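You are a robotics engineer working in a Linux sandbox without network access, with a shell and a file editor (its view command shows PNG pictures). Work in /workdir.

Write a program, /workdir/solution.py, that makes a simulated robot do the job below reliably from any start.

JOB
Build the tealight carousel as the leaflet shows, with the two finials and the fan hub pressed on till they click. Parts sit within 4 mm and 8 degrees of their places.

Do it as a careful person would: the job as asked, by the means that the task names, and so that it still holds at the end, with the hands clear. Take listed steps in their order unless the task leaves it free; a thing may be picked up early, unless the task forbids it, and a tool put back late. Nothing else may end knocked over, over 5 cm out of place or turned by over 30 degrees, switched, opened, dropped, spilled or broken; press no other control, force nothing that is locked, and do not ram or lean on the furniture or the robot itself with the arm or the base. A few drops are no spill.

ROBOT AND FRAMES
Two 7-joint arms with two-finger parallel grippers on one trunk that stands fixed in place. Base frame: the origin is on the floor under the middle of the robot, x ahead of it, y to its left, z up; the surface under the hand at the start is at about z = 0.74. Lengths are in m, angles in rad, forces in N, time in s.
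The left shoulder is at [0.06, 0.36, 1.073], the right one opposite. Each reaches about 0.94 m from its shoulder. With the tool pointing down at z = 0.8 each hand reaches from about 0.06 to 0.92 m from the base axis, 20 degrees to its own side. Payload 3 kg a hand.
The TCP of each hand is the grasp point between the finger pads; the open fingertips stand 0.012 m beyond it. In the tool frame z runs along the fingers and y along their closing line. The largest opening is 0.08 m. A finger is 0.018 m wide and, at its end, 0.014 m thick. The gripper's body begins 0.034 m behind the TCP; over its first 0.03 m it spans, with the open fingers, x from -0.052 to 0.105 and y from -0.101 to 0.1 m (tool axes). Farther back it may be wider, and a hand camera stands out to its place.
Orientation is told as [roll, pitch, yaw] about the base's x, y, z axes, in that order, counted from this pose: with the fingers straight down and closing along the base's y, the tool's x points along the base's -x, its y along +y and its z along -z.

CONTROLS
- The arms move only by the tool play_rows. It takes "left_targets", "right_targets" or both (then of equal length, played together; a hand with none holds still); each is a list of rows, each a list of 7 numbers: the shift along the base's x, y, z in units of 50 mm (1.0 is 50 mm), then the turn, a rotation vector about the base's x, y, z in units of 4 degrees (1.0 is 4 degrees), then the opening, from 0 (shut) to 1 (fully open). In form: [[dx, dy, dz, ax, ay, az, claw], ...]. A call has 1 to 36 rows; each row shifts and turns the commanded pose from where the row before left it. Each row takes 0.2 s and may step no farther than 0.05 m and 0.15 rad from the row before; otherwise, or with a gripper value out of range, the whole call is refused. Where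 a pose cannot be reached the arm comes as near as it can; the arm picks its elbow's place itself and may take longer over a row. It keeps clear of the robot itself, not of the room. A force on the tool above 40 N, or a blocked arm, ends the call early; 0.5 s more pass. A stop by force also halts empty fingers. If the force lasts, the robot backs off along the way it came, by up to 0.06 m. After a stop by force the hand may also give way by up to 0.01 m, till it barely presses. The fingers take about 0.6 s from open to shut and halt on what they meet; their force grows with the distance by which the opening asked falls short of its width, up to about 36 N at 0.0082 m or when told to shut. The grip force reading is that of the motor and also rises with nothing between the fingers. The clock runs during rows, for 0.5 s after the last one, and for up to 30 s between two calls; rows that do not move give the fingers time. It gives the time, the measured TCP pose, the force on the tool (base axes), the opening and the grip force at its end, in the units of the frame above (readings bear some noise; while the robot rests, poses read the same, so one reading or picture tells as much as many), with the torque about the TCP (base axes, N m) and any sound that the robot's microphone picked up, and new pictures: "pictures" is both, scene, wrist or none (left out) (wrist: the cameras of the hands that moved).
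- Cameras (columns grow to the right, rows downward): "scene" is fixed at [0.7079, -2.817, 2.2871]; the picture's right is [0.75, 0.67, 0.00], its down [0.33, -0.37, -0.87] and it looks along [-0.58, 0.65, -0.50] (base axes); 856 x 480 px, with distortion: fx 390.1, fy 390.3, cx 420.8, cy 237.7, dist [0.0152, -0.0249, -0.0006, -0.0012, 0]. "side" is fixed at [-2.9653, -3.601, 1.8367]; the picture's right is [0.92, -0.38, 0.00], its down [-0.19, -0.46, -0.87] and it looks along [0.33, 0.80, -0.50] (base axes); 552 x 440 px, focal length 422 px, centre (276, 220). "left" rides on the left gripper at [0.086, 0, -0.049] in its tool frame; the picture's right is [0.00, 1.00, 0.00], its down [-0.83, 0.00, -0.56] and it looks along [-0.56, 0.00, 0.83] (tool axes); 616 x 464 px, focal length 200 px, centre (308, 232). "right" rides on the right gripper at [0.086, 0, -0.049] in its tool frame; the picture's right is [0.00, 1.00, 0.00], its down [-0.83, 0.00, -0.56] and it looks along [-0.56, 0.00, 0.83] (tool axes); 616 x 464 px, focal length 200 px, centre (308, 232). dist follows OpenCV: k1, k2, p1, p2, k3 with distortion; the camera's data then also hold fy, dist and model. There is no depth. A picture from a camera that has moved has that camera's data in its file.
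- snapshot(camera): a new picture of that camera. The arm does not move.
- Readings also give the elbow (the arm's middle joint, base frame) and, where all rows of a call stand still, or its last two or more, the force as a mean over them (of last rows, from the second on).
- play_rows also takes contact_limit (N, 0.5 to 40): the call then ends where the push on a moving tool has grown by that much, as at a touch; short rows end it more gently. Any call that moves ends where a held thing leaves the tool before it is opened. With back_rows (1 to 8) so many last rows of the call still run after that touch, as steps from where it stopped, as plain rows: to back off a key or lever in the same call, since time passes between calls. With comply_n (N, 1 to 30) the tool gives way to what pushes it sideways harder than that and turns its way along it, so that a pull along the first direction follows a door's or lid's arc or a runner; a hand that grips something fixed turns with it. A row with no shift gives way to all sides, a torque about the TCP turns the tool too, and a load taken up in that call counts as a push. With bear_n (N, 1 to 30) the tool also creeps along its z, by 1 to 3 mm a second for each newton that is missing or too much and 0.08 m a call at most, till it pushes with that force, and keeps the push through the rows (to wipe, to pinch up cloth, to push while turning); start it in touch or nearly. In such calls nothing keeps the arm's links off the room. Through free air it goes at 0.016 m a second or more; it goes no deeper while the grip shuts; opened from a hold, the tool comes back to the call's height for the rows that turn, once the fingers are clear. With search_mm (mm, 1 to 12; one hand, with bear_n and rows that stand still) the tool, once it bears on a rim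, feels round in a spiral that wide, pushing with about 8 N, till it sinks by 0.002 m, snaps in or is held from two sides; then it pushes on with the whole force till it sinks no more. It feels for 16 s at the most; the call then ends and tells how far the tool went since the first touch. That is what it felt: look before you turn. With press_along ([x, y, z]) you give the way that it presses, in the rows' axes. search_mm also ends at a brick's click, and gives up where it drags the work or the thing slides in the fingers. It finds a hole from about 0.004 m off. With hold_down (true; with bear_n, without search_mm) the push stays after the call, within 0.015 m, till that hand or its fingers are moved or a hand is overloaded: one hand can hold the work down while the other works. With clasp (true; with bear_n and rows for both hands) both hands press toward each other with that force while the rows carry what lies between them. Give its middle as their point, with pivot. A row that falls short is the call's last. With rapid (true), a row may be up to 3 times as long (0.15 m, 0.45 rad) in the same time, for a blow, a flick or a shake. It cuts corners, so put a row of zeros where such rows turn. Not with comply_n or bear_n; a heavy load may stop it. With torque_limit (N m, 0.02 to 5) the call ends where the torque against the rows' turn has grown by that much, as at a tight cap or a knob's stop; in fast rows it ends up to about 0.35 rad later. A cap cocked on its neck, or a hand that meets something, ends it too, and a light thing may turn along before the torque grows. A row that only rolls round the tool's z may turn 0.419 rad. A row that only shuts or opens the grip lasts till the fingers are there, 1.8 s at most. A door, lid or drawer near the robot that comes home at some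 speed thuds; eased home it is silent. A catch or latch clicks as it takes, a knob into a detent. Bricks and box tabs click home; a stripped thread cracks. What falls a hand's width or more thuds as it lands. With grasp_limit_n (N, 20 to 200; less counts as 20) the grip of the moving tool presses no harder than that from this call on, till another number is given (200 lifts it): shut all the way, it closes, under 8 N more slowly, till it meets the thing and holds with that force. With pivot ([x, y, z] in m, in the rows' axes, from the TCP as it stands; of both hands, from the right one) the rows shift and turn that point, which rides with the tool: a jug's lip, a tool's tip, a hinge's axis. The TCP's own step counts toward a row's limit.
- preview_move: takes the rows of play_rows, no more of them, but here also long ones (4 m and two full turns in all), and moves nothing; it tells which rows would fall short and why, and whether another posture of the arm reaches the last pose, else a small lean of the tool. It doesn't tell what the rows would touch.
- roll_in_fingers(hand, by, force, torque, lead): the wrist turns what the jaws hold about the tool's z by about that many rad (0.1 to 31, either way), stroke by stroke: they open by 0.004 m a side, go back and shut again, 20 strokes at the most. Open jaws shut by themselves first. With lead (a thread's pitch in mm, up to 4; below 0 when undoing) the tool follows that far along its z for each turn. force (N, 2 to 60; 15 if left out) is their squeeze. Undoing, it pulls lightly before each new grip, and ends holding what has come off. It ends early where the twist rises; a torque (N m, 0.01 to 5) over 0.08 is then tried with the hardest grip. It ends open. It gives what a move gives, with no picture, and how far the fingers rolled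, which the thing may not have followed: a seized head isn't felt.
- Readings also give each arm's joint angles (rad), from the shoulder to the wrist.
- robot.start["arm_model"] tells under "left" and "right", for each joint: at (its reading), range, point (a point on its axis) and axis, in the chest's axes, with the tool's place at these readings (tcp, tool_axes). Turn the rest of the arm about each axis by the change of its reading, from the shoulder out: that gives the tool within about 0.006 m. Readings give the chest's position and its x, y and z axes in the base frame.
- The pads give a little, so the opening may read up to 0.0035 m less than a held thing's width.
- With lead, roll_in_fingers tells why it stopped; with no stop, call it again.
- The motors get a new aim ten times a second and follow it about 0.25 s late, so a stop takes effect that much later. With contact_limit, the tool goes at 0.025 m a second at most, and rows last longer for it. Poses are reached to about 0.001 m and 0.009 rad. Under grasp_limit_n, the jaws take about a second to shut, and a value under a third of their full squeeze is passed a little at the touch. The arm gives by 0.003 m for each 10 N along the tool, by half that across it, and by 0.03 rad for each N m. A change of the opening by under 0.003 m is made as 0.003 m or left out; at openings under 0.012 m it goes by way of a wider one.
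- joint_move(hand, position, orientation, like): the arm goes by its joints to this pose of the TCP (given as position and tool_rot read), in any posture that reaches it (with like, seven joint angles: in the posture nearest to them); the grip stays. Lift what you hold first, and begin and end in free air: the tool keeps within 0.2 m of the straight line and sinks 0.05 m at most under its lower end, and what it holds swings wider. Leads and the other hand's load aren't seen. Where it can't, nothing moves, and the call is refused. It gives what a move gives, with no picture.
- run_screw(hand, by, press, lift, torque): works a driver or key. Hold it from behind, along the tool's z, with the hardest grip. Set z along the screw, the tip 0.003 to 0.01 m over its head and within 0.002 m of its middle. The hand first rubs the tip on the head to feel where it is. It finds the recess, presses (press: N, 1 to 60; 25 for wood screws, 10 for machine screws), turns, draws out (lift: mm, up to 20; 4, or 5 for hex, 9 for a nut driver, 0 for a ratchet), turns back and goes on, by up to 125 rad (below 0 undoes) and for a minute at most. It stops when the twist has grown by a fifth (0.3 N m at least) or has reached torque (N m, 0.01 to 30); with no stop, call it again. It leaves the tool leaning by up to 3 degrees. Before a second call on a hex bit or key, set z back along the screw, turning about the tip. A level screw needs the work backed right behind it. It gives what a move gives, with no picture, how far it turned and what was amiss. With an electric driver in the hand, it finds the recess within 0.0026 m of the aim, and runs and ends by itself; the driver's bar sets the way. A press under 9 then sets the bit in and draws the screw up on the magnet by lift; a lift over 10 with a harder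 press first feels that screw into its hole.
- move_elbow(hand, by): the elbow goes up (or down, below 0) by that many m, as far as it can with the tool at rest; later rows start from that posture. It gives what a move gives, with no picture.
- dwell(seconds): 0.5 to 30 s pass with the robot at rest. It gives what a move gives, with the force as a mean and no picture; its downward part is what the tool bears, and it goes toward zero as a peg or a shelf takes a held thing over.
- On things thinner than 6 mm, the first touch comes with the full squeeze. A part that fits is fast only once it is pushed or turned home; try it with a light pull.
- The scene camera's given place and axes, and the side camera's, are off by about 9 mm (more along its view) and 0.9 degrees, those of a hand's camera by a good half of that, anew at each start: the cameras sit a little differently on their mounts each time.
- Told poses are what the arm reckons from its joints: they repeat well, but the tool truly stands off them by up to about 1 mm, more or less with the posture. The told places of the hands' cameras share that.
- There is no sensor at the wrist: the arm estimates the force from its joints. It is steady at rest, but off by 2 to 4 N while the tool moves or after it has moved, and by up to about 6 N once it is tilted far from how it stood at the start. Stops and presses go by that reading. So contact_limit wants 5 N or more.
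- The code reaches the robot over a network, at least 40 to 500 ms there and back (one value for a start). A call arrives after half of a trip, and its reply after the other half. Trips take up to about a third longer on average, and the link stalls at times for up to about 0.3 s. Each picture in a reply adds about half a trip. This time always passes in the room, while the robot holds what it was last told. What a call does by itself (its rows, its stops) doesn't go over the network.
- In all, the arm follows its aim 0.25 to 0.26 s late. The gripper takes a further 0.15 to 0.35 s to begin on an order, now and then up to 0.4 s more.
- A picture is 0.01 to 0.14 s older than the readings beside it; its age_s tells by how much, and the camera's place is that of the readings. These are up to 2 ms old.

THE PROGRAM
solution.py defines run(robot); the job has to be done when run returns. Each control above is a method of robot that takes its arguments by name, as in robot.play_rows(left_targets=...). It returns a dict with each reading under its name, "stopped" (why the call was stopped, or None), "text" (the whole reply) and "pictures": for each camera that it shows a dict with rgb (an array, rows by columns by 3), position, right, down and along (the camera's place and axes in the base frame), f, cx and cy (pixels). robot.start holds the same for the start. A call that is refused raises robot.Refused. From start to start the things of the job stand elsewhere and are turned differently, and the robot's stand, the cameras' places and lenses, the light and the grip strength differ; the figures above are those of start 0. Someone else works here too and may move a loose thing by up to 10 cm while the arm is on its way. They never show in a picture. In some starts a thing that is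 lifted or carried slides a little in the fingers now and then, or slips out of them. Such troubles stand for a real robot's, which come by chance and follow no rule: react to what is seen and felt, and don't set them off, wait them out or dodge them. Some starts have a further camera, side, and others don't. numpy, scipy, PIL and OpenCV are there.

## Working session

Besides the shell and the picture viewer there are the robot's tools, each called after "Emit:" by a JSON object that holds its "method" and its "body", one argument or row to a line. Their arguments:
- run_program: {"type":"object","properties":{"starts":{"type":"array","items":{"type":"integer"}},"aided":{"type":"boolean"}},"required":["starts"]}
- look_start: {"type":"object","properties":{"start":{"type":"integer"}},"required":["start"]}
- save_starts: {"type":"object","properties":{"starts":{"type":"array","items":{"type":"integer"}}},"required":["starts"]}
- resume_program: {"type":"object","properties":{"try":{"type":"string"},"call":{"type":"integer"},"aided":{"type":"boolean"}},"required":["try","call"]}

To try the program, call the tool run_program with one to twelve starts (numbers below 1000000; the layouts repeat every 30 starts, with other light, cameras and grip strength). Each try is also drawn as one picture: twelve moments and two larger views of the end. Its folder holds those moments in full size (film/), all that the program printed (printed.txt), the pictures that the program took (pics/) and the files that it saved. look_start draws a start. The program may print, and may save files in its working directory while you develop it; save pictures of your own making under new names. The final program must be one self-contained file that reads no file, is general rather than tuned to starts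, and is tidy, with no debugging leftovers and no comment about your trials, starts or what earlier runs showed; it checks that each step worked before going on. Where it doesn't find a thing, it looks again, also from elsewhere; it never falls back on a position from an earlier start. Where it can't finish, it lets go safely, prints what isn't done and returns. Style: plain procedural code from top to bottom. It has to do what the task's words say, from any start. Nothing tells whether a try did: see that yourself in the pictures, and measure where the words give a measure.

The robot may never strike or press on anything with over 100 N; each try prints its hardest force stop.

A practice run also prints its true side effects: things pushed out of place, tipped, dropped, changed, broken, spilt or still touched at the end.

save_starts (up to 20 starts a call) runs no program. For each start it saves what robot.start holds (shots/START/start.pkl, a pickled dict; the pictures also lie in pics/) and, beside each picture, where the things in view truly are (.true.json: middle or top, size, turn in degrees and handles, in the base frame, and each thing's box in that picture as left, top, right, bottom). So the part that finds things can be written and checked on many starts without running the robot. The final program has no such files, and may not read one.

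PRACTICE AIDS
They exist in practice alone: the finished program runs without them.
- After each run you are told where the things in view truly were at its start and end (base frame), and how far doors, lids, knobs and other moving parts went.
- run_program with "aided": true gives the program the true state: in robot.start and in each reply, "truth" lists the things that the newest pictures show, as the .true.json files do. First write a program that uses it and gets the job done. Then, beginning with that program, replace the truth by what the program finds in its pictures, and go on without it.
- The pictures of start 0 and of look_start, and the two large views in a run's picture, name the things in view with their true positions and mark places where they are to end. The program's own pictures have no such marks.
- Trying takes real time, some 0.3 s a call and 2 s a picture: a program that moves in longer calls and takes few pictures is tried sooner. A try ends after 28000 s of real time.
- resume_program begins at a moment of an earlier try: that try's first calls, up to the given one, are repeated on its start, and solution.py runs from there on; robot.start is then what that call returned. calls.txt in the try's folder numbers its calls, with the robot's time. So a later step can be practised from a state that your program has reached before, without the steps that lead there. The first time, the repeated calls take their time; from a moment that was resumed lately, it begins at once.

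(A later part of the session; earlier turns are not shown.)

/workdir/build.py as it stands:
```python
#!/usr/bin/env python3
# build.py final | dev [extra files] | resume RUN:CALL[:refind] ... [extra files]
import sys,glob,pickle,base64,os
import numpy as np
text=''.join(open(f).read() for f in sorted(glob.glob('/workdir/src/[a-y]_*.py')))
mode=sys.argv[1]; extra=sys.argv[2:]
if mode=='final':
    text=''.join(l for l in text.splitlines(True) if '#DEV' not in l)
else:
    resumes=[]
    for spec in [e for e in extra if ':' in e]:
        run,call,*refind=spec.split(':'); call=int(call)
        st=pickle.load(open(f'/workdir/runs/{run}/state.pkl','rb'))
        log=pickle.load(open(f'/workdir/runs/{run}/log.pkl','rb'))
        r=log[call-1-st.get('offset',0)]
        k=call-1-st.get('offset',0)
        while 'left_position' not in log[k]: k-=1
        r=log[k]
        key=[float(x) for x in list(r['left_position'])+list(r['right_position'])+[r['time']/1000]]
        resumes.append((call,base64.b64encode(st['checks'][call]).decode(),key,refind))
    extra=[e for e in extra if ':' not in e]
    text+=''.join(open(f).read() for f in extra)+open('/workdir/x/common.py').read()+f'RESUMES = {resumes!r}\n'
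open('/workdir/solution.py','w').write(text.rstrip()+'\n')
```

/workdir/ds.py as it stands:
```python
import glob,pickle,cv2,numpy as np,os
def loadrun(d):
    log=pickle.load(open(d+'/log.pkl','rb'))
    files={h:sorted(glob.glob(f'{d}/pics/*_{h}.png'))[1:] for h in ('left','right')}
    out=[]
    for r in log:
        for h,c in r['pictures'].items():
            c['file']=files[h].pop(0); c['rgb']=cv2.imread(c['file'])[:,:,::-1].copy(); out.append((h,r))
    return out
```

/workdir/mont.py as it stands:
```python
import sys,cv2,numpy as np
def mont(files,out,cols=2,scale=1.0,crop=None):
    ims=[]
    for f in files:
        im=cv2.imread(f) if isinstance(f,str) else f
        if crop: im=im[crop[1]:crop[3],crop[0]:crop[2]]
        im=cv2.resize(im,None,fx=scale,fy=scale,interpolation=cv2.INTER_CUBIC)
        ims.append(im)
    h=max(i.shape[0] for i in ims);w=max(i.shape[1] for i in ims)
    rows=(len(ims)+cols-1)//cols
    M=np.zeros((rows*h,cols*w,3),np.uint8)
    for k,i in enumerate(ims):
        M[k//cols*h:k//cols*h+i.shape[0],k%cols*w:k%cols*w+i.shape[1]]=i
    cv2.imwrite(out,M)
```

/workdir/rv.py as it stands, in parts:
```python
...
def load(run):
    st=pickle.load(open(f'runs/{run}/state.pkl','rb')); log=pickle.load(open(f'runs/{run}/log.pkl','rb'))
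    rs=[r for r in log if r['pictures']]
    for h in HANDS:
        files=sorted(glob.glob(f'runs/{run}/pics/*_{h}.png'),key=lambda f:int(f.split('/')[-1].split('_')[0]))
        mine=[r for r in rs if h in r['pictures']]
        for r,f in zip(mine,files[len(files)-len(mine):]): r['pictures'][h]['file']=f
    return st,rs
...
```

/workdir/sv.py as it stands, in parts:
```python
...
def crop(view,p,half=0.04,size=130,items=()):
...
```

View /workdir/v/r.png

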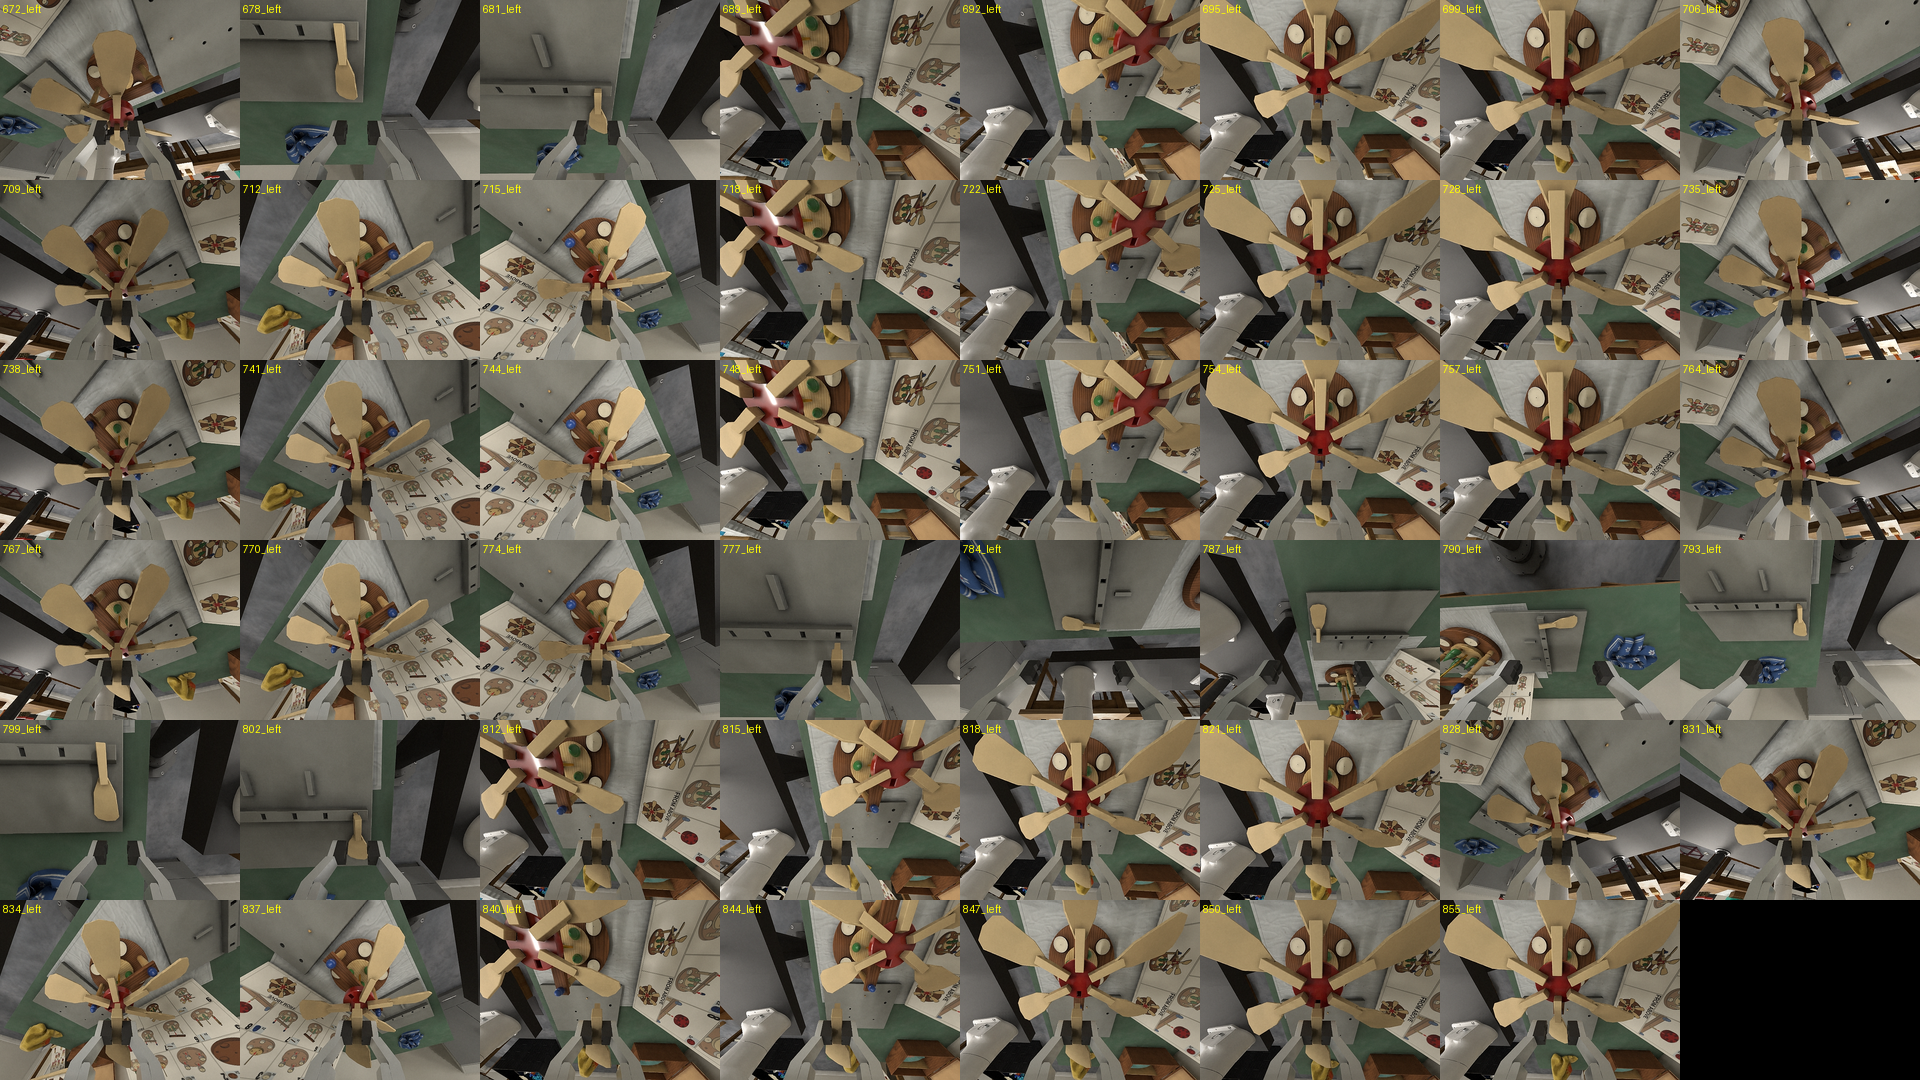

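```bash
cd /workdir && python3 - <<'EOF'
from PIL import Image, ImageDraw
ns=[689,692,695,699,728,757,821,850,855,672]
sheet=Image.new('RGB',(5*390,2*450))
for i,n in enumerate(ns):
    im=Image.open(f'runs/069_start253/pics/{n}_left.png').convert('RGB')
    box=(243,190,373,340) if n not in (689,692) else ((60,30,255,255) if n==689 else (350,20,545,245))
    im=im.crop(box).resize((390,450),Image.BICUBIC); ImageDraw.Draw(im).text((3,3),str(n),fill=(255,255,0))
    sheet.paste(im,(390*(i%5),450*(i//5)))
sheet.save('v/r.png')
import json
for n in [699,728,757,821,850,855]:
    print(n,json.load(open(f'runs/069_start253/pics/{n}_left.json')))
EOF
sed -n 636,672p runs/069_start253/calls.txt | tr '\n' ';'
```

```text
699 {'position': [0.4889, 0.0441, 0.9919], 'right': [0.9982, -0.0547, -0.0246], 'down': [-0.0328, -0.8406, 0.5407], 'along': [-0.0502, -0.5389, -0.8408], 'f': 200.3, 'cx': 308.0, 'cy': 232.0, 'age_s': 0.041}
728 {'position': [0.4874, 0.0441, 0.9914], 'right': [0.9984, -0.0498, -0.0285], 'down': [-0.0264, -0.8389, 0.5437], 'along': [-0.0509, -0.542, -0.8388], 'f': 200.3, 'cx': 308.0, 'cy': 232.0, 'age_s': 0.029}
757 {'position': [0.4912, 0.0452, 0.9917], 'right': [0.9973, -0.06, -0.0417], 'down': [-0.0272, -0.8353, 0.5491], 'along': [-0.0677, -0.5465, -0.8347], 'f': 200.3, 'cx': 308.0, 'cy': 232.0, 'age_s': 0.015}
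821 {'position': [0.4881, 0.0403, 0.9994], 'right': [0.9993, -0.026, -0.0268], 'down': [-0.0103, -0.8822, 0.4708], 'along': [-0.0359, -0.4702, -0.8818], 'f': 200.3, 'cx': 308.0, 'cy': 232.0, 'age_s': 0.046}
850 {'position': [0.4878, 0.0374, 1.0012], 'right': [0.9991, -0.0382, -0.0214], 'down': [-0.0248, -0.8963, 0.4427], 'along': [-0.0361, -0.4418, -0.8964], 'f': 200.3, 'cx': 308.0, 'cy': 232.0, 'age_s': 0.031}
855 {'position': [0.4878, 0.0402, 1.0113], 'right': [0.9991, -0.0319, -0.0266], 'down': [-0.016, -0.8859, 0.4637], 'along': [-0.0384, -0.4628, -0.8856], 'f': 200.3, 'cx': 308.0, 'cy': 232.0, 'age_s': 0.018}
636 986.2 s play_rows;637 986.3 s preview_move;638 988.3 s play_rows;639 989.2 s play_rows;640 989.5 s preview_move;641 991.3 s play_rows;642 992.3 s play_rows;643 993.5 s play_rows;644 997.7 s play_rows;645 1014.4 s play_rows;646 1016.4 s play_rows;647 1016.7 s preview_move;648 1021.5 s play_rows;649 1022.4 s play_rows;650 1022.7 s preview_move;651 1026.5 s play_rows;652 1027.4 s play_rows;653 1027.7 s preview_move;654 1031.4 s play_rows;655 1032.4 s play_rows;656 1032.7 s preview_move;657 1036.4 s play_rows;658 1037.4 s play_rows;659 1037.8 s preview_move;660 1043.2 s play_rows;661 1044.1 s play_rows;662 1044.3 s preview_move;663 1046.7 s play_rows;664 1047.6 s play_rows;665 1047.8 s preview_move;666 1049.7 s play_rows;667 1050.7 s play_rows;668 1051.0 s preview_move;669 1052.7 s play_rows;670 1053.7 s play_rows;671 1054.9 s play_rows;672 1059.1 s play_rows;
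```

View /workdir/v/r.png

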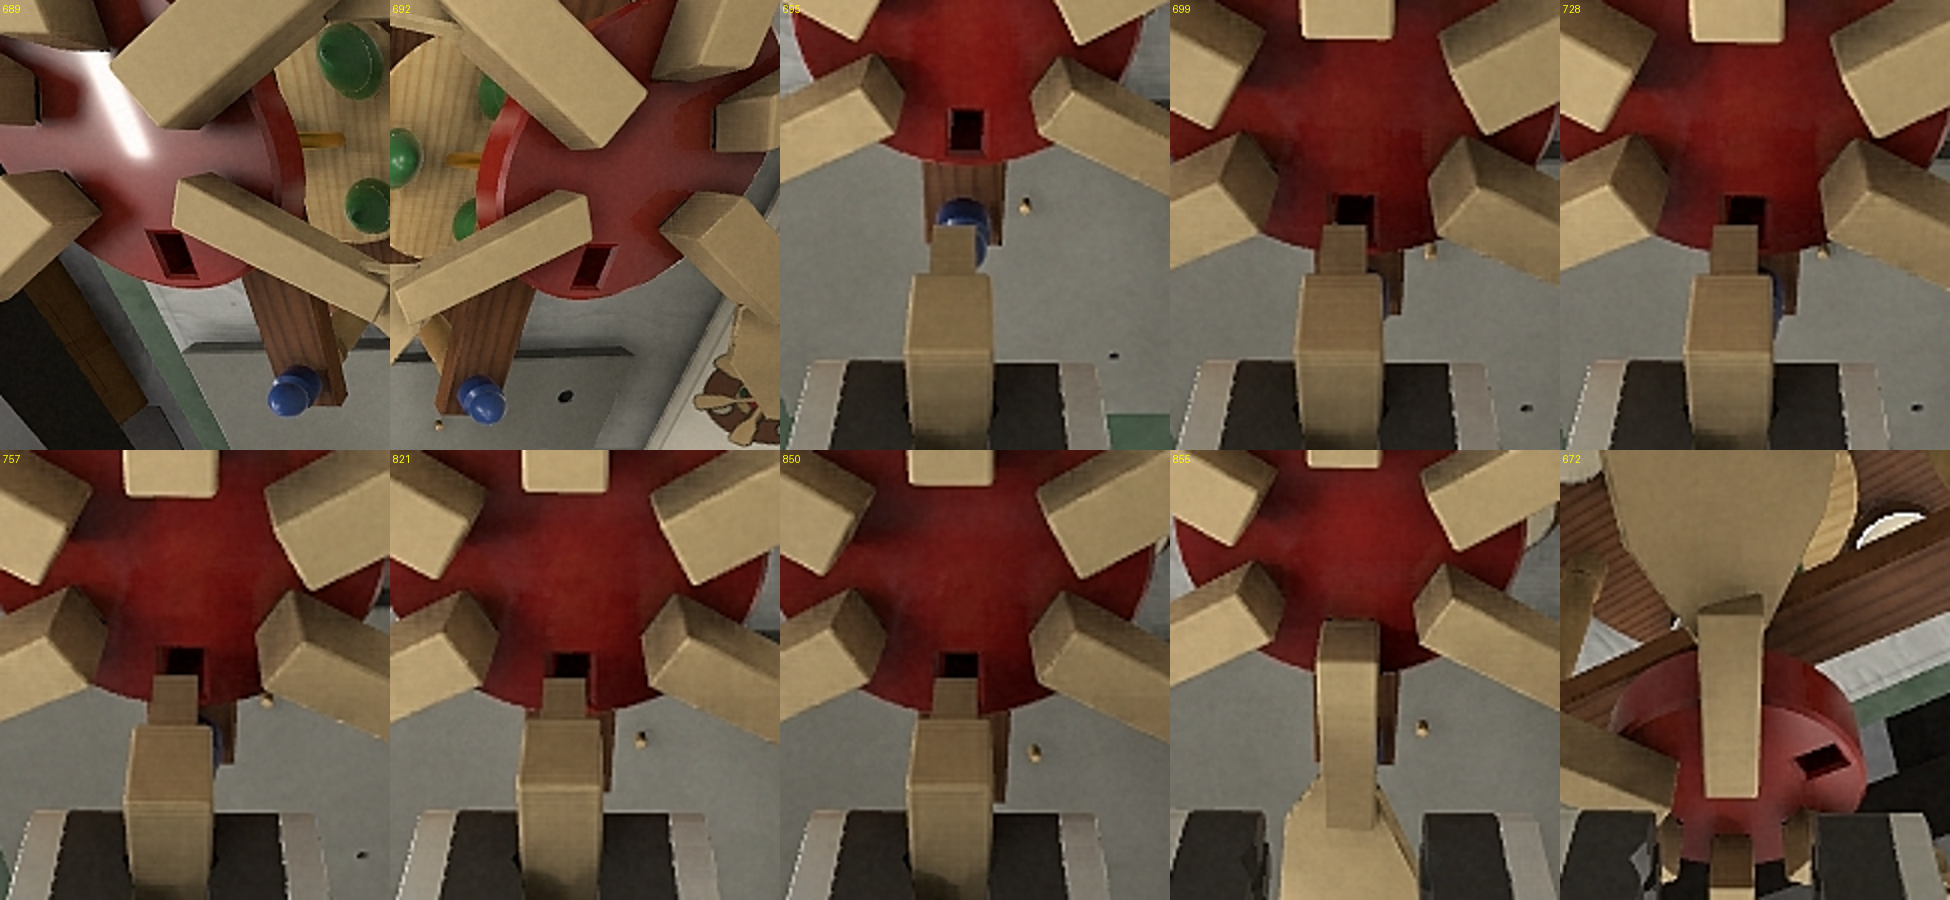

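```bash
cd /workdir
./build.py dev && python3 -m py_compile solution.py
```

```text
(no output)
```

Emit:
{"method": "run_program", "body": {
  "starts": [253,245,248,256],
  "aided": false
}}

```text
start 253: the program ran to its end; ended at 1027 s after 650 calls; force stops 0; side effects: none; picture: runs/070_start253/film.png
truly, at the start (base frame, m): carousel base middle [0.484, -0.005, 0.75], turned -93.0 degrees; carousel turntable middle [0.57, -0.315, 0.817], turned -90.0 degrees; green wooden tree middle [0.453, -0.25, 0.778], turned -90.0 degrees; green wooden tree middle [0.453, -0.303, 0.778], turned -90.0 degrees; green wooden tree middle [0.427, -0.422, 0.768], turned 4.0 degrees; turned pillar middle [0.6, -0.157, 0.808], turned -90.0 degrees; turned pillar middle [0.6, -0.213, 0.808], turned -90.0 degrees; cross beam middle [0.491, 0.235, 0.772], turned -2.0 degrees; fan vane middle [0.375, 0.335, 0.775], turned 88.0 degrees; fan vane middle [0.423, 0.333, 0.775], turned 88.0 degrees; fan vane middle [0.471, 0.331, 0.775], turned 88.0 degrees; fan vane middle [0.519, 0.33, 0.775], turned 88.0 degrees; fan vane middle [0.567, 0.328, 0.775], turned 88.0 degrees; fan vane middle [0.615, 0.326, 0.775], turned 88.0 degrees; cream tealight middle [0.391, 0.137, 0.758], turned -91.0 degrees; cream tealight middle [0.472, 0.186, 0.766], turned 6.0 degrees
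truly, at the end (base frame, m): carousel base middle [0.484, -0.003, 0.75], turned -94.0 degrees; carousel turntable middle [0.484, -0.003, 0.819], turned -94.0 degrees; green wooden tree middle [0.453, -0.001, 0.794], turned -2.0 degrees; green wooden tree middle [0.498, -0.031, 0.794], turned 175.0 degrees; green wooden tree middle [0.501, 0.022, 0.794], turned 60.0 degrees; turned pillar middle [0.49, 0.077, 0.81], turned -34.0 degrees; turned pillar middle [0.478, -0.083, 0.81], turned -65.0 degrees; cross beam middle [0.485, -0.003, 0.861], turned -94.0 degrees; fan vane middle [0.478, -0.07, 0.908], turned -95.0 degrees; fan vane middle [0.539, -0.042, 0.909], turned -35.0 degrees; fan vane middle [0.423, -0.032, 0.909], turned -155.0 degrees; fan vane middle [0.429, 0.034, 0.909], turned 145.0 degrees; fan vane middle [0.49, 0.063, 0.909], turned 85.0 degrees; fan vane middle [0.545, 0.024, 0.909], turned 25.0 degrees; cream tealight middle [0.431, 0.048, 0.761], turned -96.0 degrees; cream tealight middle [0.545, 0.039, 0.761], turned -13.0 degrees
The carousel is built.

start 245: the program ran to its end; ended at 1305 s after 739 calls; force stops 0; side effects: none; picture: runs/070_start245/film.png
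truly, at the start (base frame, m): carousel base middle [0.527, 0.151, 0.75], turned -85.0 degrees; carousel turntable middle [0.579, -0.17, 0.817], turned -91.0 degrees; green wooden tree middle [0.464, -0.103, 0.778], turned -91.0 degrees; green wooden tree middle [0.548, -0.275, 0.768], turned -88.0 degrees; green wooden tree middle [0.461, -0.209, 0.778], turned -91.0 degrees; turned pillar middle [0.612, -0.013, 0.808], turned -91.0 degrees; turned pillar middle [0.611, -0.069, 0.808], turned -91.0 degrees; cross beam middle [0.488, 0.383, 0.772], turned 0.0 degrees; fan vane middle [0.368, 0.479, 0.775], turned 90.0 degrees; fan vane middle [0.416, 0.479, 0.775], turned 90.0 degrees; fan vane middle [0.464, 0.479, 0.775], turned 90.0 degrees; fan vane middle [0.512, 0.479, 0.775], turned 90.0 degrees; fan vane middle [0.56, 0.479, 0.775], turned 90.0 degrees; fan vane middle [0.608, 0.479, 0.775], turned 90.0 degrees; cream tealight middle [0.32, 0.326, 0.759], turned -88.0 degrees; cream tealight middle [0.453, 0.322, 0.766], turned -90.0 degrees
truly, at the end (base frame, m): carousel base middle [0.528, 0.15, 0.75], turned -85.0 degrees; carousel turntable middle [0.528, 0.15, 0.819], turned -89.0 degrees; green wooden tree middle [0.544, 0.177, 0.794], turned 46.0 degrees; green wooden tree middle [0.497, 0.15, 0.794], turned -25.0 degrees; green wooden tree middle [0.544, 0.124, 0.794], turned 0.0 degrees; turned pillar middle [0.522, 0.23, 0.81], turned -71.0 degrees; turned pillar middle [0.535, 0.07, 0.81], turned -72.0 degrees; cross beam middle [0.528, 0.15, 0.861], turned -85.0 degrees; fan vane middle [0.532, 0.083, 0.909], turned -87.0 degrees; fan vane middle [0.588, 0.119, 0.908], turned -27.0 degrees; fan vane middle [0.585, 0.186, 0.909], turned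 33.0 degrees; fan vane middle [0.469, 0.18, 0.909], turned 153.0 degrees; fan vane middle [0.525, 0.216, 0.909], turned 93.0 degrees; fan vane middle [0.473, 0.113, 0.909], turned -147.0 degrees; cream tealight middle [0.582, 0.202, 0.761], turned -51.0 degrees; cream tealight middle [0.468, 0.192, 0.761], turned -114.0 degrees
The carousel is built.

start 248: the program ran to its end; ended at 1080 s after 683 calls; force stops 0; side effects: none; picture: runs/070_start248/film.png
truly, at the start (base frame, m): carousel base middle [0.652, 0.106, 0.75], turned -89.0 degrees; carousel turntable middle [0.67, -0.215, 0.817], turned -90.0 degrees; green wooden tree middle [0.506, -0.302, 0.768], turned -93.0 degrees; green wooden tree middle [0.553, -0.203, 0.778], turned -90.0 degrees; green wooden tree middle [0.55, -0.326, 0.768], turned -147.0 degrees; turned pillar middle [0.7, -0.057, 0.808], turned -90.0 degrees; turned pillar middle [0.7, -0.113, 0.808], turned -90.0 degrees; cross beam middle [0.591, 0.349, 0.772], turned 1.0 degrees; fan vane middle [0.469, 0.442, 0.775], turned 91.0 degrees; fan vane middle [0.517, 0.443, 0.775], turned 91.0 degrees; fan vane middle [0.565, 0.444, 0.775], turned 91.0 degrees; fan vane middle [0.613, 0.445, 0.775], turned 91.0 degrees; fan vane middle [0.661, 0.446, 0.775], turned 91.0 degrees; fan vane middle [0.709, 0.447, 0.775], turned 91.0 degrees; cream tealight middle [0.461, 0.276, 0.766], turned 36.0 degrees; cream tealight middle [0.558, 0.287, 0.766], turned -89.0 degrees
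truly, at the end (base frame, m): carousel base middle [0.652, 0.105, 0.75], turned -89.0 degrees; carousel turntable middle [0.653, 0.105, 0.819], turned -91.0 degrees; green wooden tree middle [0.668, 0.079, 0.794], turned 144.0 degrees; green wooden tree middle [0.669, 0.132, 0.794], turned 85.0 degrees; green wooden tree middle [0.622, 0.106, 0.794], turned -41.0 degrees; turned pillar middle [0.652, 0.185, 0.81], turned -74.0 degrees; turned pillar middle [0.653, 0.025, 0.81], turned -73.0 degrees; cross beam middle [0.653, 0.105, 0.861], turned -89.0 degrees; fan vane middle [0.595, 0.071, 0.909], turned -149.0 degrees; fan vane middle [0.711, 0.073, 0.908], turned -29.0 degrees; fan vane middle [0.71, 0.14, 0.909], turned 31.0 degrees; fan vane middle [0.652, 0.172, 0.909], turned 91.0 degrees; fan vane middle [0.594, 0.137, 0.909], turned 151.0 degrees; fan vane middle [0.654, 0.038, 0.909], turned -89.0 degrees; cream tealight middle [0.71, 0.153, 0.761], turned 37.0 degrees; cream tealight middle [0.71, 0.058, 0.761], turned -74.0 degrees
The carousel is built.

start 256: the program ran to its end; ended at 1186 s after 716 calls; force stops 0; side effects: none; picture: runs/070_start256/film.png
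truly, at the start (base frame, m): carousel base middle [0.581, 0.009, 0.75], turned -89.0 degrees; carousel turntable middle [0.62, -0.315, 0.817], turned -90.0 degrees; green wooden tree middle [0.503, -0.25, 0.778], turned -90.0 degrees; green wooden tree middle [0.576, -0.425, 0.768], turned -148.0 degrees; green wooden tree middle [0.503, -0.356, 0.778], turned -90.0 degrees; turned pillar middle [0.65, -0.157, 0.808], turned -90.0 degrees; turned pillar middle [0.65, -0.213, 0.808], turned -90.0 degrees; cross beam middle [0.538, 0.233, 0.772], turned 0.0 degrees; fan vane middle [0.418, 0.329, 0.775], turned 90.0 degrees; fan vane middle [0.466, 0.329, 0.775], turned 90.0 degrees; fan vane middle [0.514, 0.329, 0.775], turned 90.0 degrees; fan vane middle [0.562, 0.329, 0.775], turned 90.0 degrees; fan vane middle [0.61, 0.329, 0.775], turned 90.0 degrees; fan vane middle [0.658, 0.329, 0.775], turned 90.0 degrees; cream tealight middle [0.401, 0.153, 0.766], turned 19.0 degrees; cream tealight middle [0.497, 0.154, 0.766], turned -143.0 degrees
truly, at the end (base frame, m): carousel base middle [0.581, 0.009, 0.75], turned -89.0 degrees; carousel turntable middle [0.581, 0.009, 0.819], turned -89.0 degrees; green wooden tree middle [0.597, -0.018, 0.794], turned 158.0 degrees; green wooden tree middle [0.55, 0.009, 0.794], turned -27.0 degrees; green wooden tree middle [0.596, 0.036, 0.794], turned -44.0 degrees; turned pillar middle [0.583, -0.071, 0.81], turned -75.0 degrees; turned pillar middle [0.579, 0.089, 0.81], turned -91.0 degrees; cross beam middle [0.581, 0.009, 0.861], turned -89.0 degrees; fan vane middle [0.639, -0.025, 0.909], turned -30.0 degrees; fan vane middle [0.581, -0.058, 0.909], turned -90.0 degrees; fan vane middle [0.64, 0.042, 0.909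], turned 30.0 degrees; fan vane middle [0.523, -0.024, 0.909], turned -150.0 degrees; fan vane middle [0.582, 0.076, 0.909], turned 90.0 degrees; fan vane middle [0.524, 0.043, 0.909], turned 150.0 degrees; cream tealight middle [0.637, 0.057, 0.761], turned 21.0 degrees; cream tealight middle [0.526, -0.041, 0.761], turned -158.0 degrees
The carousel is built.
```

```bash
cd /workdir && cp v/solution_069.py solution.py && for s in 245 248 253 256; do echo == $s; grep "SAY" runs/070_start$s/notes.txt | cut -c1-150; done; cat dev.py | head -60; sed -n 330,470p solution.py
```

```text
== 245
SAY setback tealight at call 140 shunt
SAY setback tealight at call 172 shunt
SAY setback tealight at call 230 shunt
== 248
SAY setback tree at call 279 
== 253
== 256
SAY setback tealight at call 167 shunt
SAY setback tealight at call 199 shunt
import glob,sys,time,pickle
exec(''.join(open(f).read() for f in sorted(glob.glob('/workdir/src/[a-y]_*.py'))))
from ds import loadrun
from mont import mont
np.set_printoptions(precision=2,suppress=True,linewidth=170)
def draw(view,items,scale=3,pad=25,span=2,gain=None):
    "items: [(part,pose)] ; crop around them, rot180"
    P=np.vstack([o[2] for part,pose in items for o in outlines(view,part,pose)])
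    x0,y0=np.clip(P.min(0)-pad,0,[600,450]).astype(int);x1,y1=np.clip(P.max(0)+pad,[x0+8,y0+8],[616,464]).astype(int)
    im=np.clip(view['rgb'][y0:y1,x0:x1,::-1]*(gain or 170/255/view['white'].mean()),0,255).astype('u1')
    if scale>20: scale=scale/max(im.shape[:2])
    im=cv2.resize(im,None,fx=scale,fy=scale,interpolation=cv2.INTER_CUBIC)
    for part,pose in items:
        for o in outlines(view,part,pose):
            for u in o[2]:
                q=((u-[x0,y0]+.5)*scale-.5); cv2.circle(im,(int(q[0]*8),int(q[1]*8)),6,(0,255,255) if sample(view['free'],u[None])[0]>.99 else (255,0,255),-1,cv2.LINE_AA,3)
    return im[::-1,::-1].copy()
def whiteof(views,base):
    pts=apply(base,np.array([0.12*toward(a)-0.02*UP for a in range(0,360,5)]))
    c=np.vstack([sample(v['rgb'],project(v,pts))[sample(v['free'],project(v,pts))>.99] for v in views])
    c=c[np.ptp(np.log(c+5),axis=1)<0.25]
    return np.median(c[c.sum(1)>=np.median(c.sum(1))],0)
_mv=make_view
def make_view(r,p,h,m,w):
    w=np.array(w,float); return _mv(r,p,h,m,w/255 if w.max()>2 else w)
def dataset(s):
    L=loadrun(f'runs/007_start{s}'); cal=pickle.load(open(f'runs/007_start{s}/cal.pkl','rb'))
    return {h:[make_view(r,r['pictures'][h],h,cal[h][0],cal[h][1]) for hh,r in L if hh==h] for h in HANDS},cal['right'][2]
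def rect(view,o,u,v,ur,vr,res=1.0,grid=50):
    a=np.arange(ur[0],ur[1],res)*MM;b=np.arange(vr[1],vr[0],-res)*MM
    A,B=np.meshgrid(a,b)
    px=project(view,np.array(o)+A[...,None]*np.array(u)+B[...,None]*np.array(v))
    im=np.clip(sample(view['rgb'],px)[...,::-1]*170/view['white'][::-1],0,255).astype('u1').copy()
    for k in range(int(np.ceil(ur[0]/grid))*grid,ur[1],grid):
        x=int(round((k-ur[0])/res))
        for m in range(int(np.ceil(vr[0]/grid))*grid,vr[1],grid):
            cv2.drawMarker(im,(x,int(round((vr[1]-m)/res))),(255,255,0),cv2.MARKER_CROSS,5,1)
        cv2.putText(im,str(k),(x-8,im.shape[0]-3),0,0.35,(0,255,255),1)
    for m in range(int(np.ceil(vr[0]/grid))*grid,vr[1],grid):
        cv2.putText(im,str(m),(0,int(round((vr[1]-m)/res))+3),0,0.35,(0,255,255),1)
    return im
def note(*a):
    if VERBOSE: print(*[np.round(x,4).tolist() if isinstance(x,np.ndarray) else x for x in a])
VERBOSE=True
def record(*a): pass
        match = sample(likeness(view, colour), across) * sample(view["free"], across)
        change = norm(rgb[:, 6:-2] - rgb[:, 2:-6], axis=2)
        strength = change * match[:, :-8] * (1.0 if colour == "metal" else 1.15 - match[:, 8:])
        peaks = (change[:, 1:-1] >= change[:, :-2]) & (change[:, 1:-1] >= change[:, 2:])
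        strength = strength[:, 1:-1] * peaks * sample(view["free"], across[:, 9:-1])
        best = np.argmax(strength / (1 + (offsets[5:-5] / span) ** 2), axis=1)
        index = np.arange(len(best))
        before, at, after = (change[index, best + k] for k in range(3))
        offset = offsets[best + 5] + 0.25 * np.clip((after - before) / (2 * at - before - after + 1e-9), -1, 1)
        contrast = strength[index, best] / (0.2 + 0.8 * np.minimum(rgb[index, best + 5].mean(axis=1), 1))
        weight = np.clip((contrast - 0.02) / 0.06, 0, 1)
        rows.append(np.c_[points, pixels + normals * offset[:, None], normals, weight])
    return np.vstack(rows)


def misfit(view, pose, edges):
    """How many pixels each outline point lies off its edge."""
    return ((project(view, apply(pose, edges[:, :3])) - edges[:, 3:5]) * edges[:, 5:7]).sum(axis=1)


def support(views, pose, edges):
    """The share of the outline in view that lies on an edge of the right colour."""
    good = np.concatenate([rows[:, 7] * (np.abs(misfit(view, pose, rows)) < 1.0) for view, rows in zip(views, edges)])
    return good.sum() / max(len(good), 20)


def robust(errors, scale):
    return np.sign(errors) * scale * np.sqrt(np.log1p((errors / scale) ** 2))


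def fit(views, part, pose, play, spans=(6, 3, 2), pivot=None):
    """Moves a part onto its edges in the views. Gives its pose and its support.

    play tells how far it may be off along (mm) and about (degrees) the axes of pivot, by default those of the room.
    """
    play = np.array(play, float) * [MM, MM, MM, 1, 1, 1]
    free = np.eye(6)[:, play > 0] * play[:, None]
    values = np.zeros(free.shape[1])
    pivot = frame(pose[:3, 3]) if pivot is None else pivot
    offset = inv(pivot) @ pose

    def moved(trial):
        return pivot @ nudged(np.eye(4), free @ trial) @ offset

    def errors(trial):
        now = moved(trial)
        return np.concatenate([rows[:, 7] * robust(misfit(view, now, rows), span / 4)
                               for view, rows in zip(views, edges)] + [trial])

    for span in spans:
        edges = [find_edges(view, part, moved(values), span) for view in views]
        values = least_squares(errors, values, max_nfev=8).x
    return moved(values), support(views, moved(values), edges)


def colour_score(views, colour, points, facing=None):
    """The mean match with a colour over points (... x n x 3) in all views that show them, or their face."""
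    total = weight = 0
    for view in views:
        pixels = project(view, points)
        free = sample(view["free"], pixels)
        sight = view["camera"][:3, 3] - points[..., 0, :]
        distance = norm(sight, axis=-1)
        trust = np.minimum(0.3 / distance, 1) ** 2
        if facing is not None:
            trust = trust * np.clip(((sight * facing).sum(axis=-1) / distance - 0.15) / 0.2, 0, 1)
        total = total + trust * (free * sample(likeness(view, colour), pixels)).sum(axis=-1)
        weight = weight + trust * free.sum(axis=-1)
    return total / (weight + 0.15 * points.shape[-2])


def spin_onto_holes(views, part, pose, least=0.0):
    """The pose turned about its own axis till its holes lie on dark spots, if any show well enough."""
    middles = np.array([hole.mean(axis=0) for hole in part["holes"]])
    yaws = np.arange(-part["period"] / 2 - 2, part["period"] / 2 + 2.1)
    scores = colour_score(views, "dark", np.array([apply(pose @ frame(yaw=yaw), middles) for yaw in yaws]))
    scores = np.convolve(scores, np.full(5, 0.2), "valid") - 0.0004 * np.abs(yaws[2:-2])
    return pose @ frame(yaw=yaws[2 + np.argmax(scores)]) if scores.max() > least else pose


def lean_onto_spindle(views, pose):
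    """The turntable's pose leaned, within the play of its pin, till its spindle lies on brass."""
    upright = frame(pose[:3, 3], heading(pose[:3, 0]))
    leans = lattice([0, 0, 0], [4, 4, 0], 0.25)
    points = np.vstack([ring(2.2, z)[::7] for z in range(60, 131, 14)]) @ upright[:3, :3].T
    turns = Rotation.from_rotvec(leans, degrees=True).as_matrix()
    scores = colour_score(views, "brass", pose[:3, 3] + points @ turns.swapaxes(1, 2))
    best = leans[scores >= scores.max() - 0.02].mean(axis=0)
    return nudged(upright, np.r_[0, 0, 0, best]) if scores.max() > 0.3 else pose


def measure(views, part, pose, play, pivot=None):
    """Fits a part to the views from a pose that is nearly right. Gives its pose and its support."""
    if part["holes"] and part["period"] < 180:
        pose = fit(views, dict(part, holes=[]), pose, [*play[:5], 0], (8, 4), pivot)[0]
        pose = spin_onto_holes(views, part, pose, 0.5)
    return fit(views, part, pose, play, (8, 5, 4, 3, 2), pivot)


def along_axis(part, pose):
    axis = toward(0) if part["period"] >= 180 else UP
    return [pose @ frame(by * MM * axis) for by in (0, 8, -8, 16, -16)]


def evidence(views, part, pose, good):
    """How many points of a part's outline lie on their edges."""
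    return good * sum(len(find_edges(view, part, pose, 2)) for view in views)


def best_fit(views, part, starts, play, pivot=None):
    """Measures a part from the first of these poses and, if that leaves doubt, from the others too."""
    first = measure(views, part, starts[0], play, pivot)
    rivals = [measure(views, part, start, play, pivot) for start in starts[1:] if first[1] < 0.62]
    return max([first] + [rival for rival in rivals if rival[1] > first[1] + 0.2
                          and evidence(views, part, *rival) > evidence(views, part, *first)], key=itemgetter(1))


def solve_mount(views, base):
    """Finds how the camera truly sits on the hand from several views of the base.

    Gives the mounting error, the base's pose and its support.
    """
    scale = np.array([10 * MM] * 3 + [1.0] * 3 + [20 * MM, 20 * MM, 5 * MM, 10.0])
    values = np.zeros(10)

    def arrange(trial):
        trial = trial * scale
        for view in views:
            place_camera(view, trial[:6])
        return nudged(base, np.r_[trial[6:9], 0, 0, trial[9]])

    for span in (28, 10, 4, 3, 2, 2):
        pose = arrange(values)
        for view in views:
            aim_view(view, values[:6] * scale[:6])
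        if span == 3:
            spun = spin_onto_holes(views, PARTS["base"], pose)
            base[:3, :3], pose = spun[:3, :3], spun
        part = PARTS["base"] if span <= 3 else dict(PARTS["base"], holes=[])
        edges = [find_edges(view, part, pose, span) for view in views]
```

```bash
cd /workdir && grep -n "^def " solution.py | sed -n 60,130p | tr '\n' ' '; grep -n "^def unhidden" -A75 solution.py
```

```text
651:def solid(pieces): 663:def solid_of(kind, pegs=True): 668:def fingers(opening): 672:def distance_to(shape, points): 679:def gap(shape, pose, things): 691:def others(*things): 695:def hand_gap(hand, tool): 704:def stretch(hand, tool): 714:def lean_of(tool): 718:def twist(hand, tool): 723:def within_reach(hand, tool): 732:def way(hand, start, goal, height): 739:def feasible(hand, poses): 749:def lowest_way(hand, goal): 759:def raise_elbow(hand): 767:def unfold(hand): 789:def go(hand, goal): 803:def park(hand): 810:def make_room(hand): 814:def travel(hand, goal): 820:def look_from(hand, tool): 830:def camera_at(place, yaw, lean=0.0, roll=0.0): 852:def known(kind): 856:def loose(kind): 860:def alike(kind, pose): 867:def free_places(kind): 876:def place_of(kind, pose, above): 886:def plausible(kind, pose): 900:def unsink(thing): 909:def carry_along(thing, pose): 917:def unhidden(views, thing, *spared): 929:def without(views, kinds): 935:def as_seen(thing): 945:def may_be_at(views, part, pose, least): 951:def remeasure(thing, views): 965:def locate(thing, views): 975:def in_place(thing, views): 1005:def white_of(pixels): 1011:def balance(hand, views, points): 1020:def find_base(): 1039:def calibrate(hand): 1060:def missing(kind): 1064:def likely_places(views, part, places, turns): 1080:def right_way_up(views, pose): 1089:def sightings(views, kind, part,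 places, tumbled): 1115:def admit(kind, pose): 1122:def seek(views, kind, centre, reach): 1144:def find_leaflet(views): 1150:def find_support(thing, views, least): 1168:def survey(hand, views): 1181:def look_round(centre): 1197:def search(centre, kinds): 1208:def take_stock(): 1248:def opening_for(kind): 1252:def entry_of(kind): 1256:def grasps(kind, tumbled, roll): 1267:def as_held(kind, grasp): 1275:def attitudes_at(thing, slant): 1284:def spare_places(thing, slants): 1303:def righting_places(thing): 1316:def strains(hand, tools): 1329:def crowding(tool, opening, things): 1341:def easiest(tools, costs, bound, opening, things): 1353:def choose(thing, sources, targets, roll): 1377:def destinations(thing): 1392:def plan(thing, targets, roll): 1423:def holding(hand): 1428:def inspect(hand, view): 1442:def steady(hand, view): 1449:def let_go(hand): 1458:def reach_for(hand, thing, grasp): 917:def unhidden(views, thing, *spared):
918-    """The views with all that may stand in front of the thing masked out, but for the spared things."""
919-    level, result = middle_of(thing)[2] + 0.002, []
920-    for view in views:
921-        held = ARMS[view["hand"]]["held"]
922-        if held:
923-            held["pose"] = view["tool"] @ held["hold"]
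924-        result.append(masked(view, [corners for other in others(thing, *spared) if other["kind"] != "leaflet"
925-                                    for corners in corners_of(other) if corners[:, 2].max() > level]))
926-    return result
927-
928-
929-def without(views, kinds):
930-    """The views with all known things of these kinds masked out."""
931-    hidden = [corners for thing in STATE["things"] if thing["kind"] in kinds for corners in corners_of(thing)]
932-    return [masked(view, hidden) for view in views]
933-
934-
935-def as_seen(thing):
936-    """The thing's part without the holes that are filled."""
937-    part = PARTS[thing["kind"]]
938-    filled = [other["pose"][:2, 3] for other in STATE["things"] if other["host"] is thing
939-              or thing["kind"] == "beam" and other["host"]]
940-    holes = [hole for hole in part["holes"]
941-             if all(norm(apply(thing["pose"], hole.mean(axis=0))[:2] - each) > 0.009 for each in filled)]
942-    return dict(part, holes=holes, period=part["period"] if len(holes) == len(part["holes"]) else 30)
943-
944-
945-def may_be_at(views, part, pose, least):
946-    """Whether the views show a part at this pose, or too little of the place to tell."""
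947-    edges = [find_edges(view, part, pose, 2) for view in views]
948-    return sum(len(rows) for rows in edges) < 25 or support(views, pose, edges) > least
949-
950-
951-def remeasure(thing, views):
952-    """The thing's pose as the views show it near where it was."""
953-    kind, pose, part = thing["kind"], thing["pose"], as_seen(thing)
954-    tumbled = tilt(pose) > 7 and not thing["host"]
955-    sway = 6 if tumbled or kind == "beam" and not thing["host"] else SWAYS.get(kind, 0)
956-    spin = 6 if tumbled or part["holes"] or part["period"] >= 180 else 0
957-    start = pose if sway > 3 else frame(pose[:3, 3], heading(pose[:3, 0]))
958-    if kind == "turntable" and not tumbled:
959-        start = lean_onto_spindle(views, pose)
960-    starts = along_axis(PARTS[kind], start) if kind in KIT and not thing["host"] else [start]
961-    pose, good = best_fit(views, bare(part) if tumbled else part, starts, [4, 4, 3 if tumbled else 1, sway, sway, spin])
962-    return pose
963-
964-
965-def locate(thing, views):
966-    """Measures a thing anew from close by. Tells if it is there, in the last view too."""
967-    part, views = as_seen(thing), unhidden(views, thing)
968-    pose = remeasure(thing, views)
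969-    there = may_be_at(views, part, pose, 0.33) and may_be_at(views[-1:], part, pose, 0.2)
970-    if there:
971-        carry_along(thing, pose)
972-    return there
973-
974-
975-def in_place(thing, views):
976-    """Whether the views agree with where a thing is thought to be."""
977-    part, views = as_seen(thing), unhidden(views, thing)
978-    if may_be_at(views, part, thing["pose"], 0.5):
979-        return True
980-    pose = remeasure(thing, views)
981-    moved = norm(middle_of(dict(thing, pose=pose)) - middle_of(thing))
982-    sway, least = (0.012, 0.6) if thing["kind"] == "vane" else (0.006, 0.4)
983-    return moved < sway and tilt(inv(pose) @ thing["pose"]) < 12 and may_be_at(views, part, pose, least)
984-
985-
986-# ---------------------------------------------------------------- finding the kit
987-
988-# How many there are of each part and how high its middle stands over the table in the tray (mm).
989-KIT = {"hub": (1, 33), "finial": (2, 25), "tree": (3, 38), "turntable": (1, 27), "pillar": (2, 75), "beam": (1, 30),
990-       "vane": (6, 36), "tealight": (4, 25)}
991-PALE_WOOD = {"turntable", "pillar", "vane"}
992-# The support above which a sighting leaves no doubt.
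```

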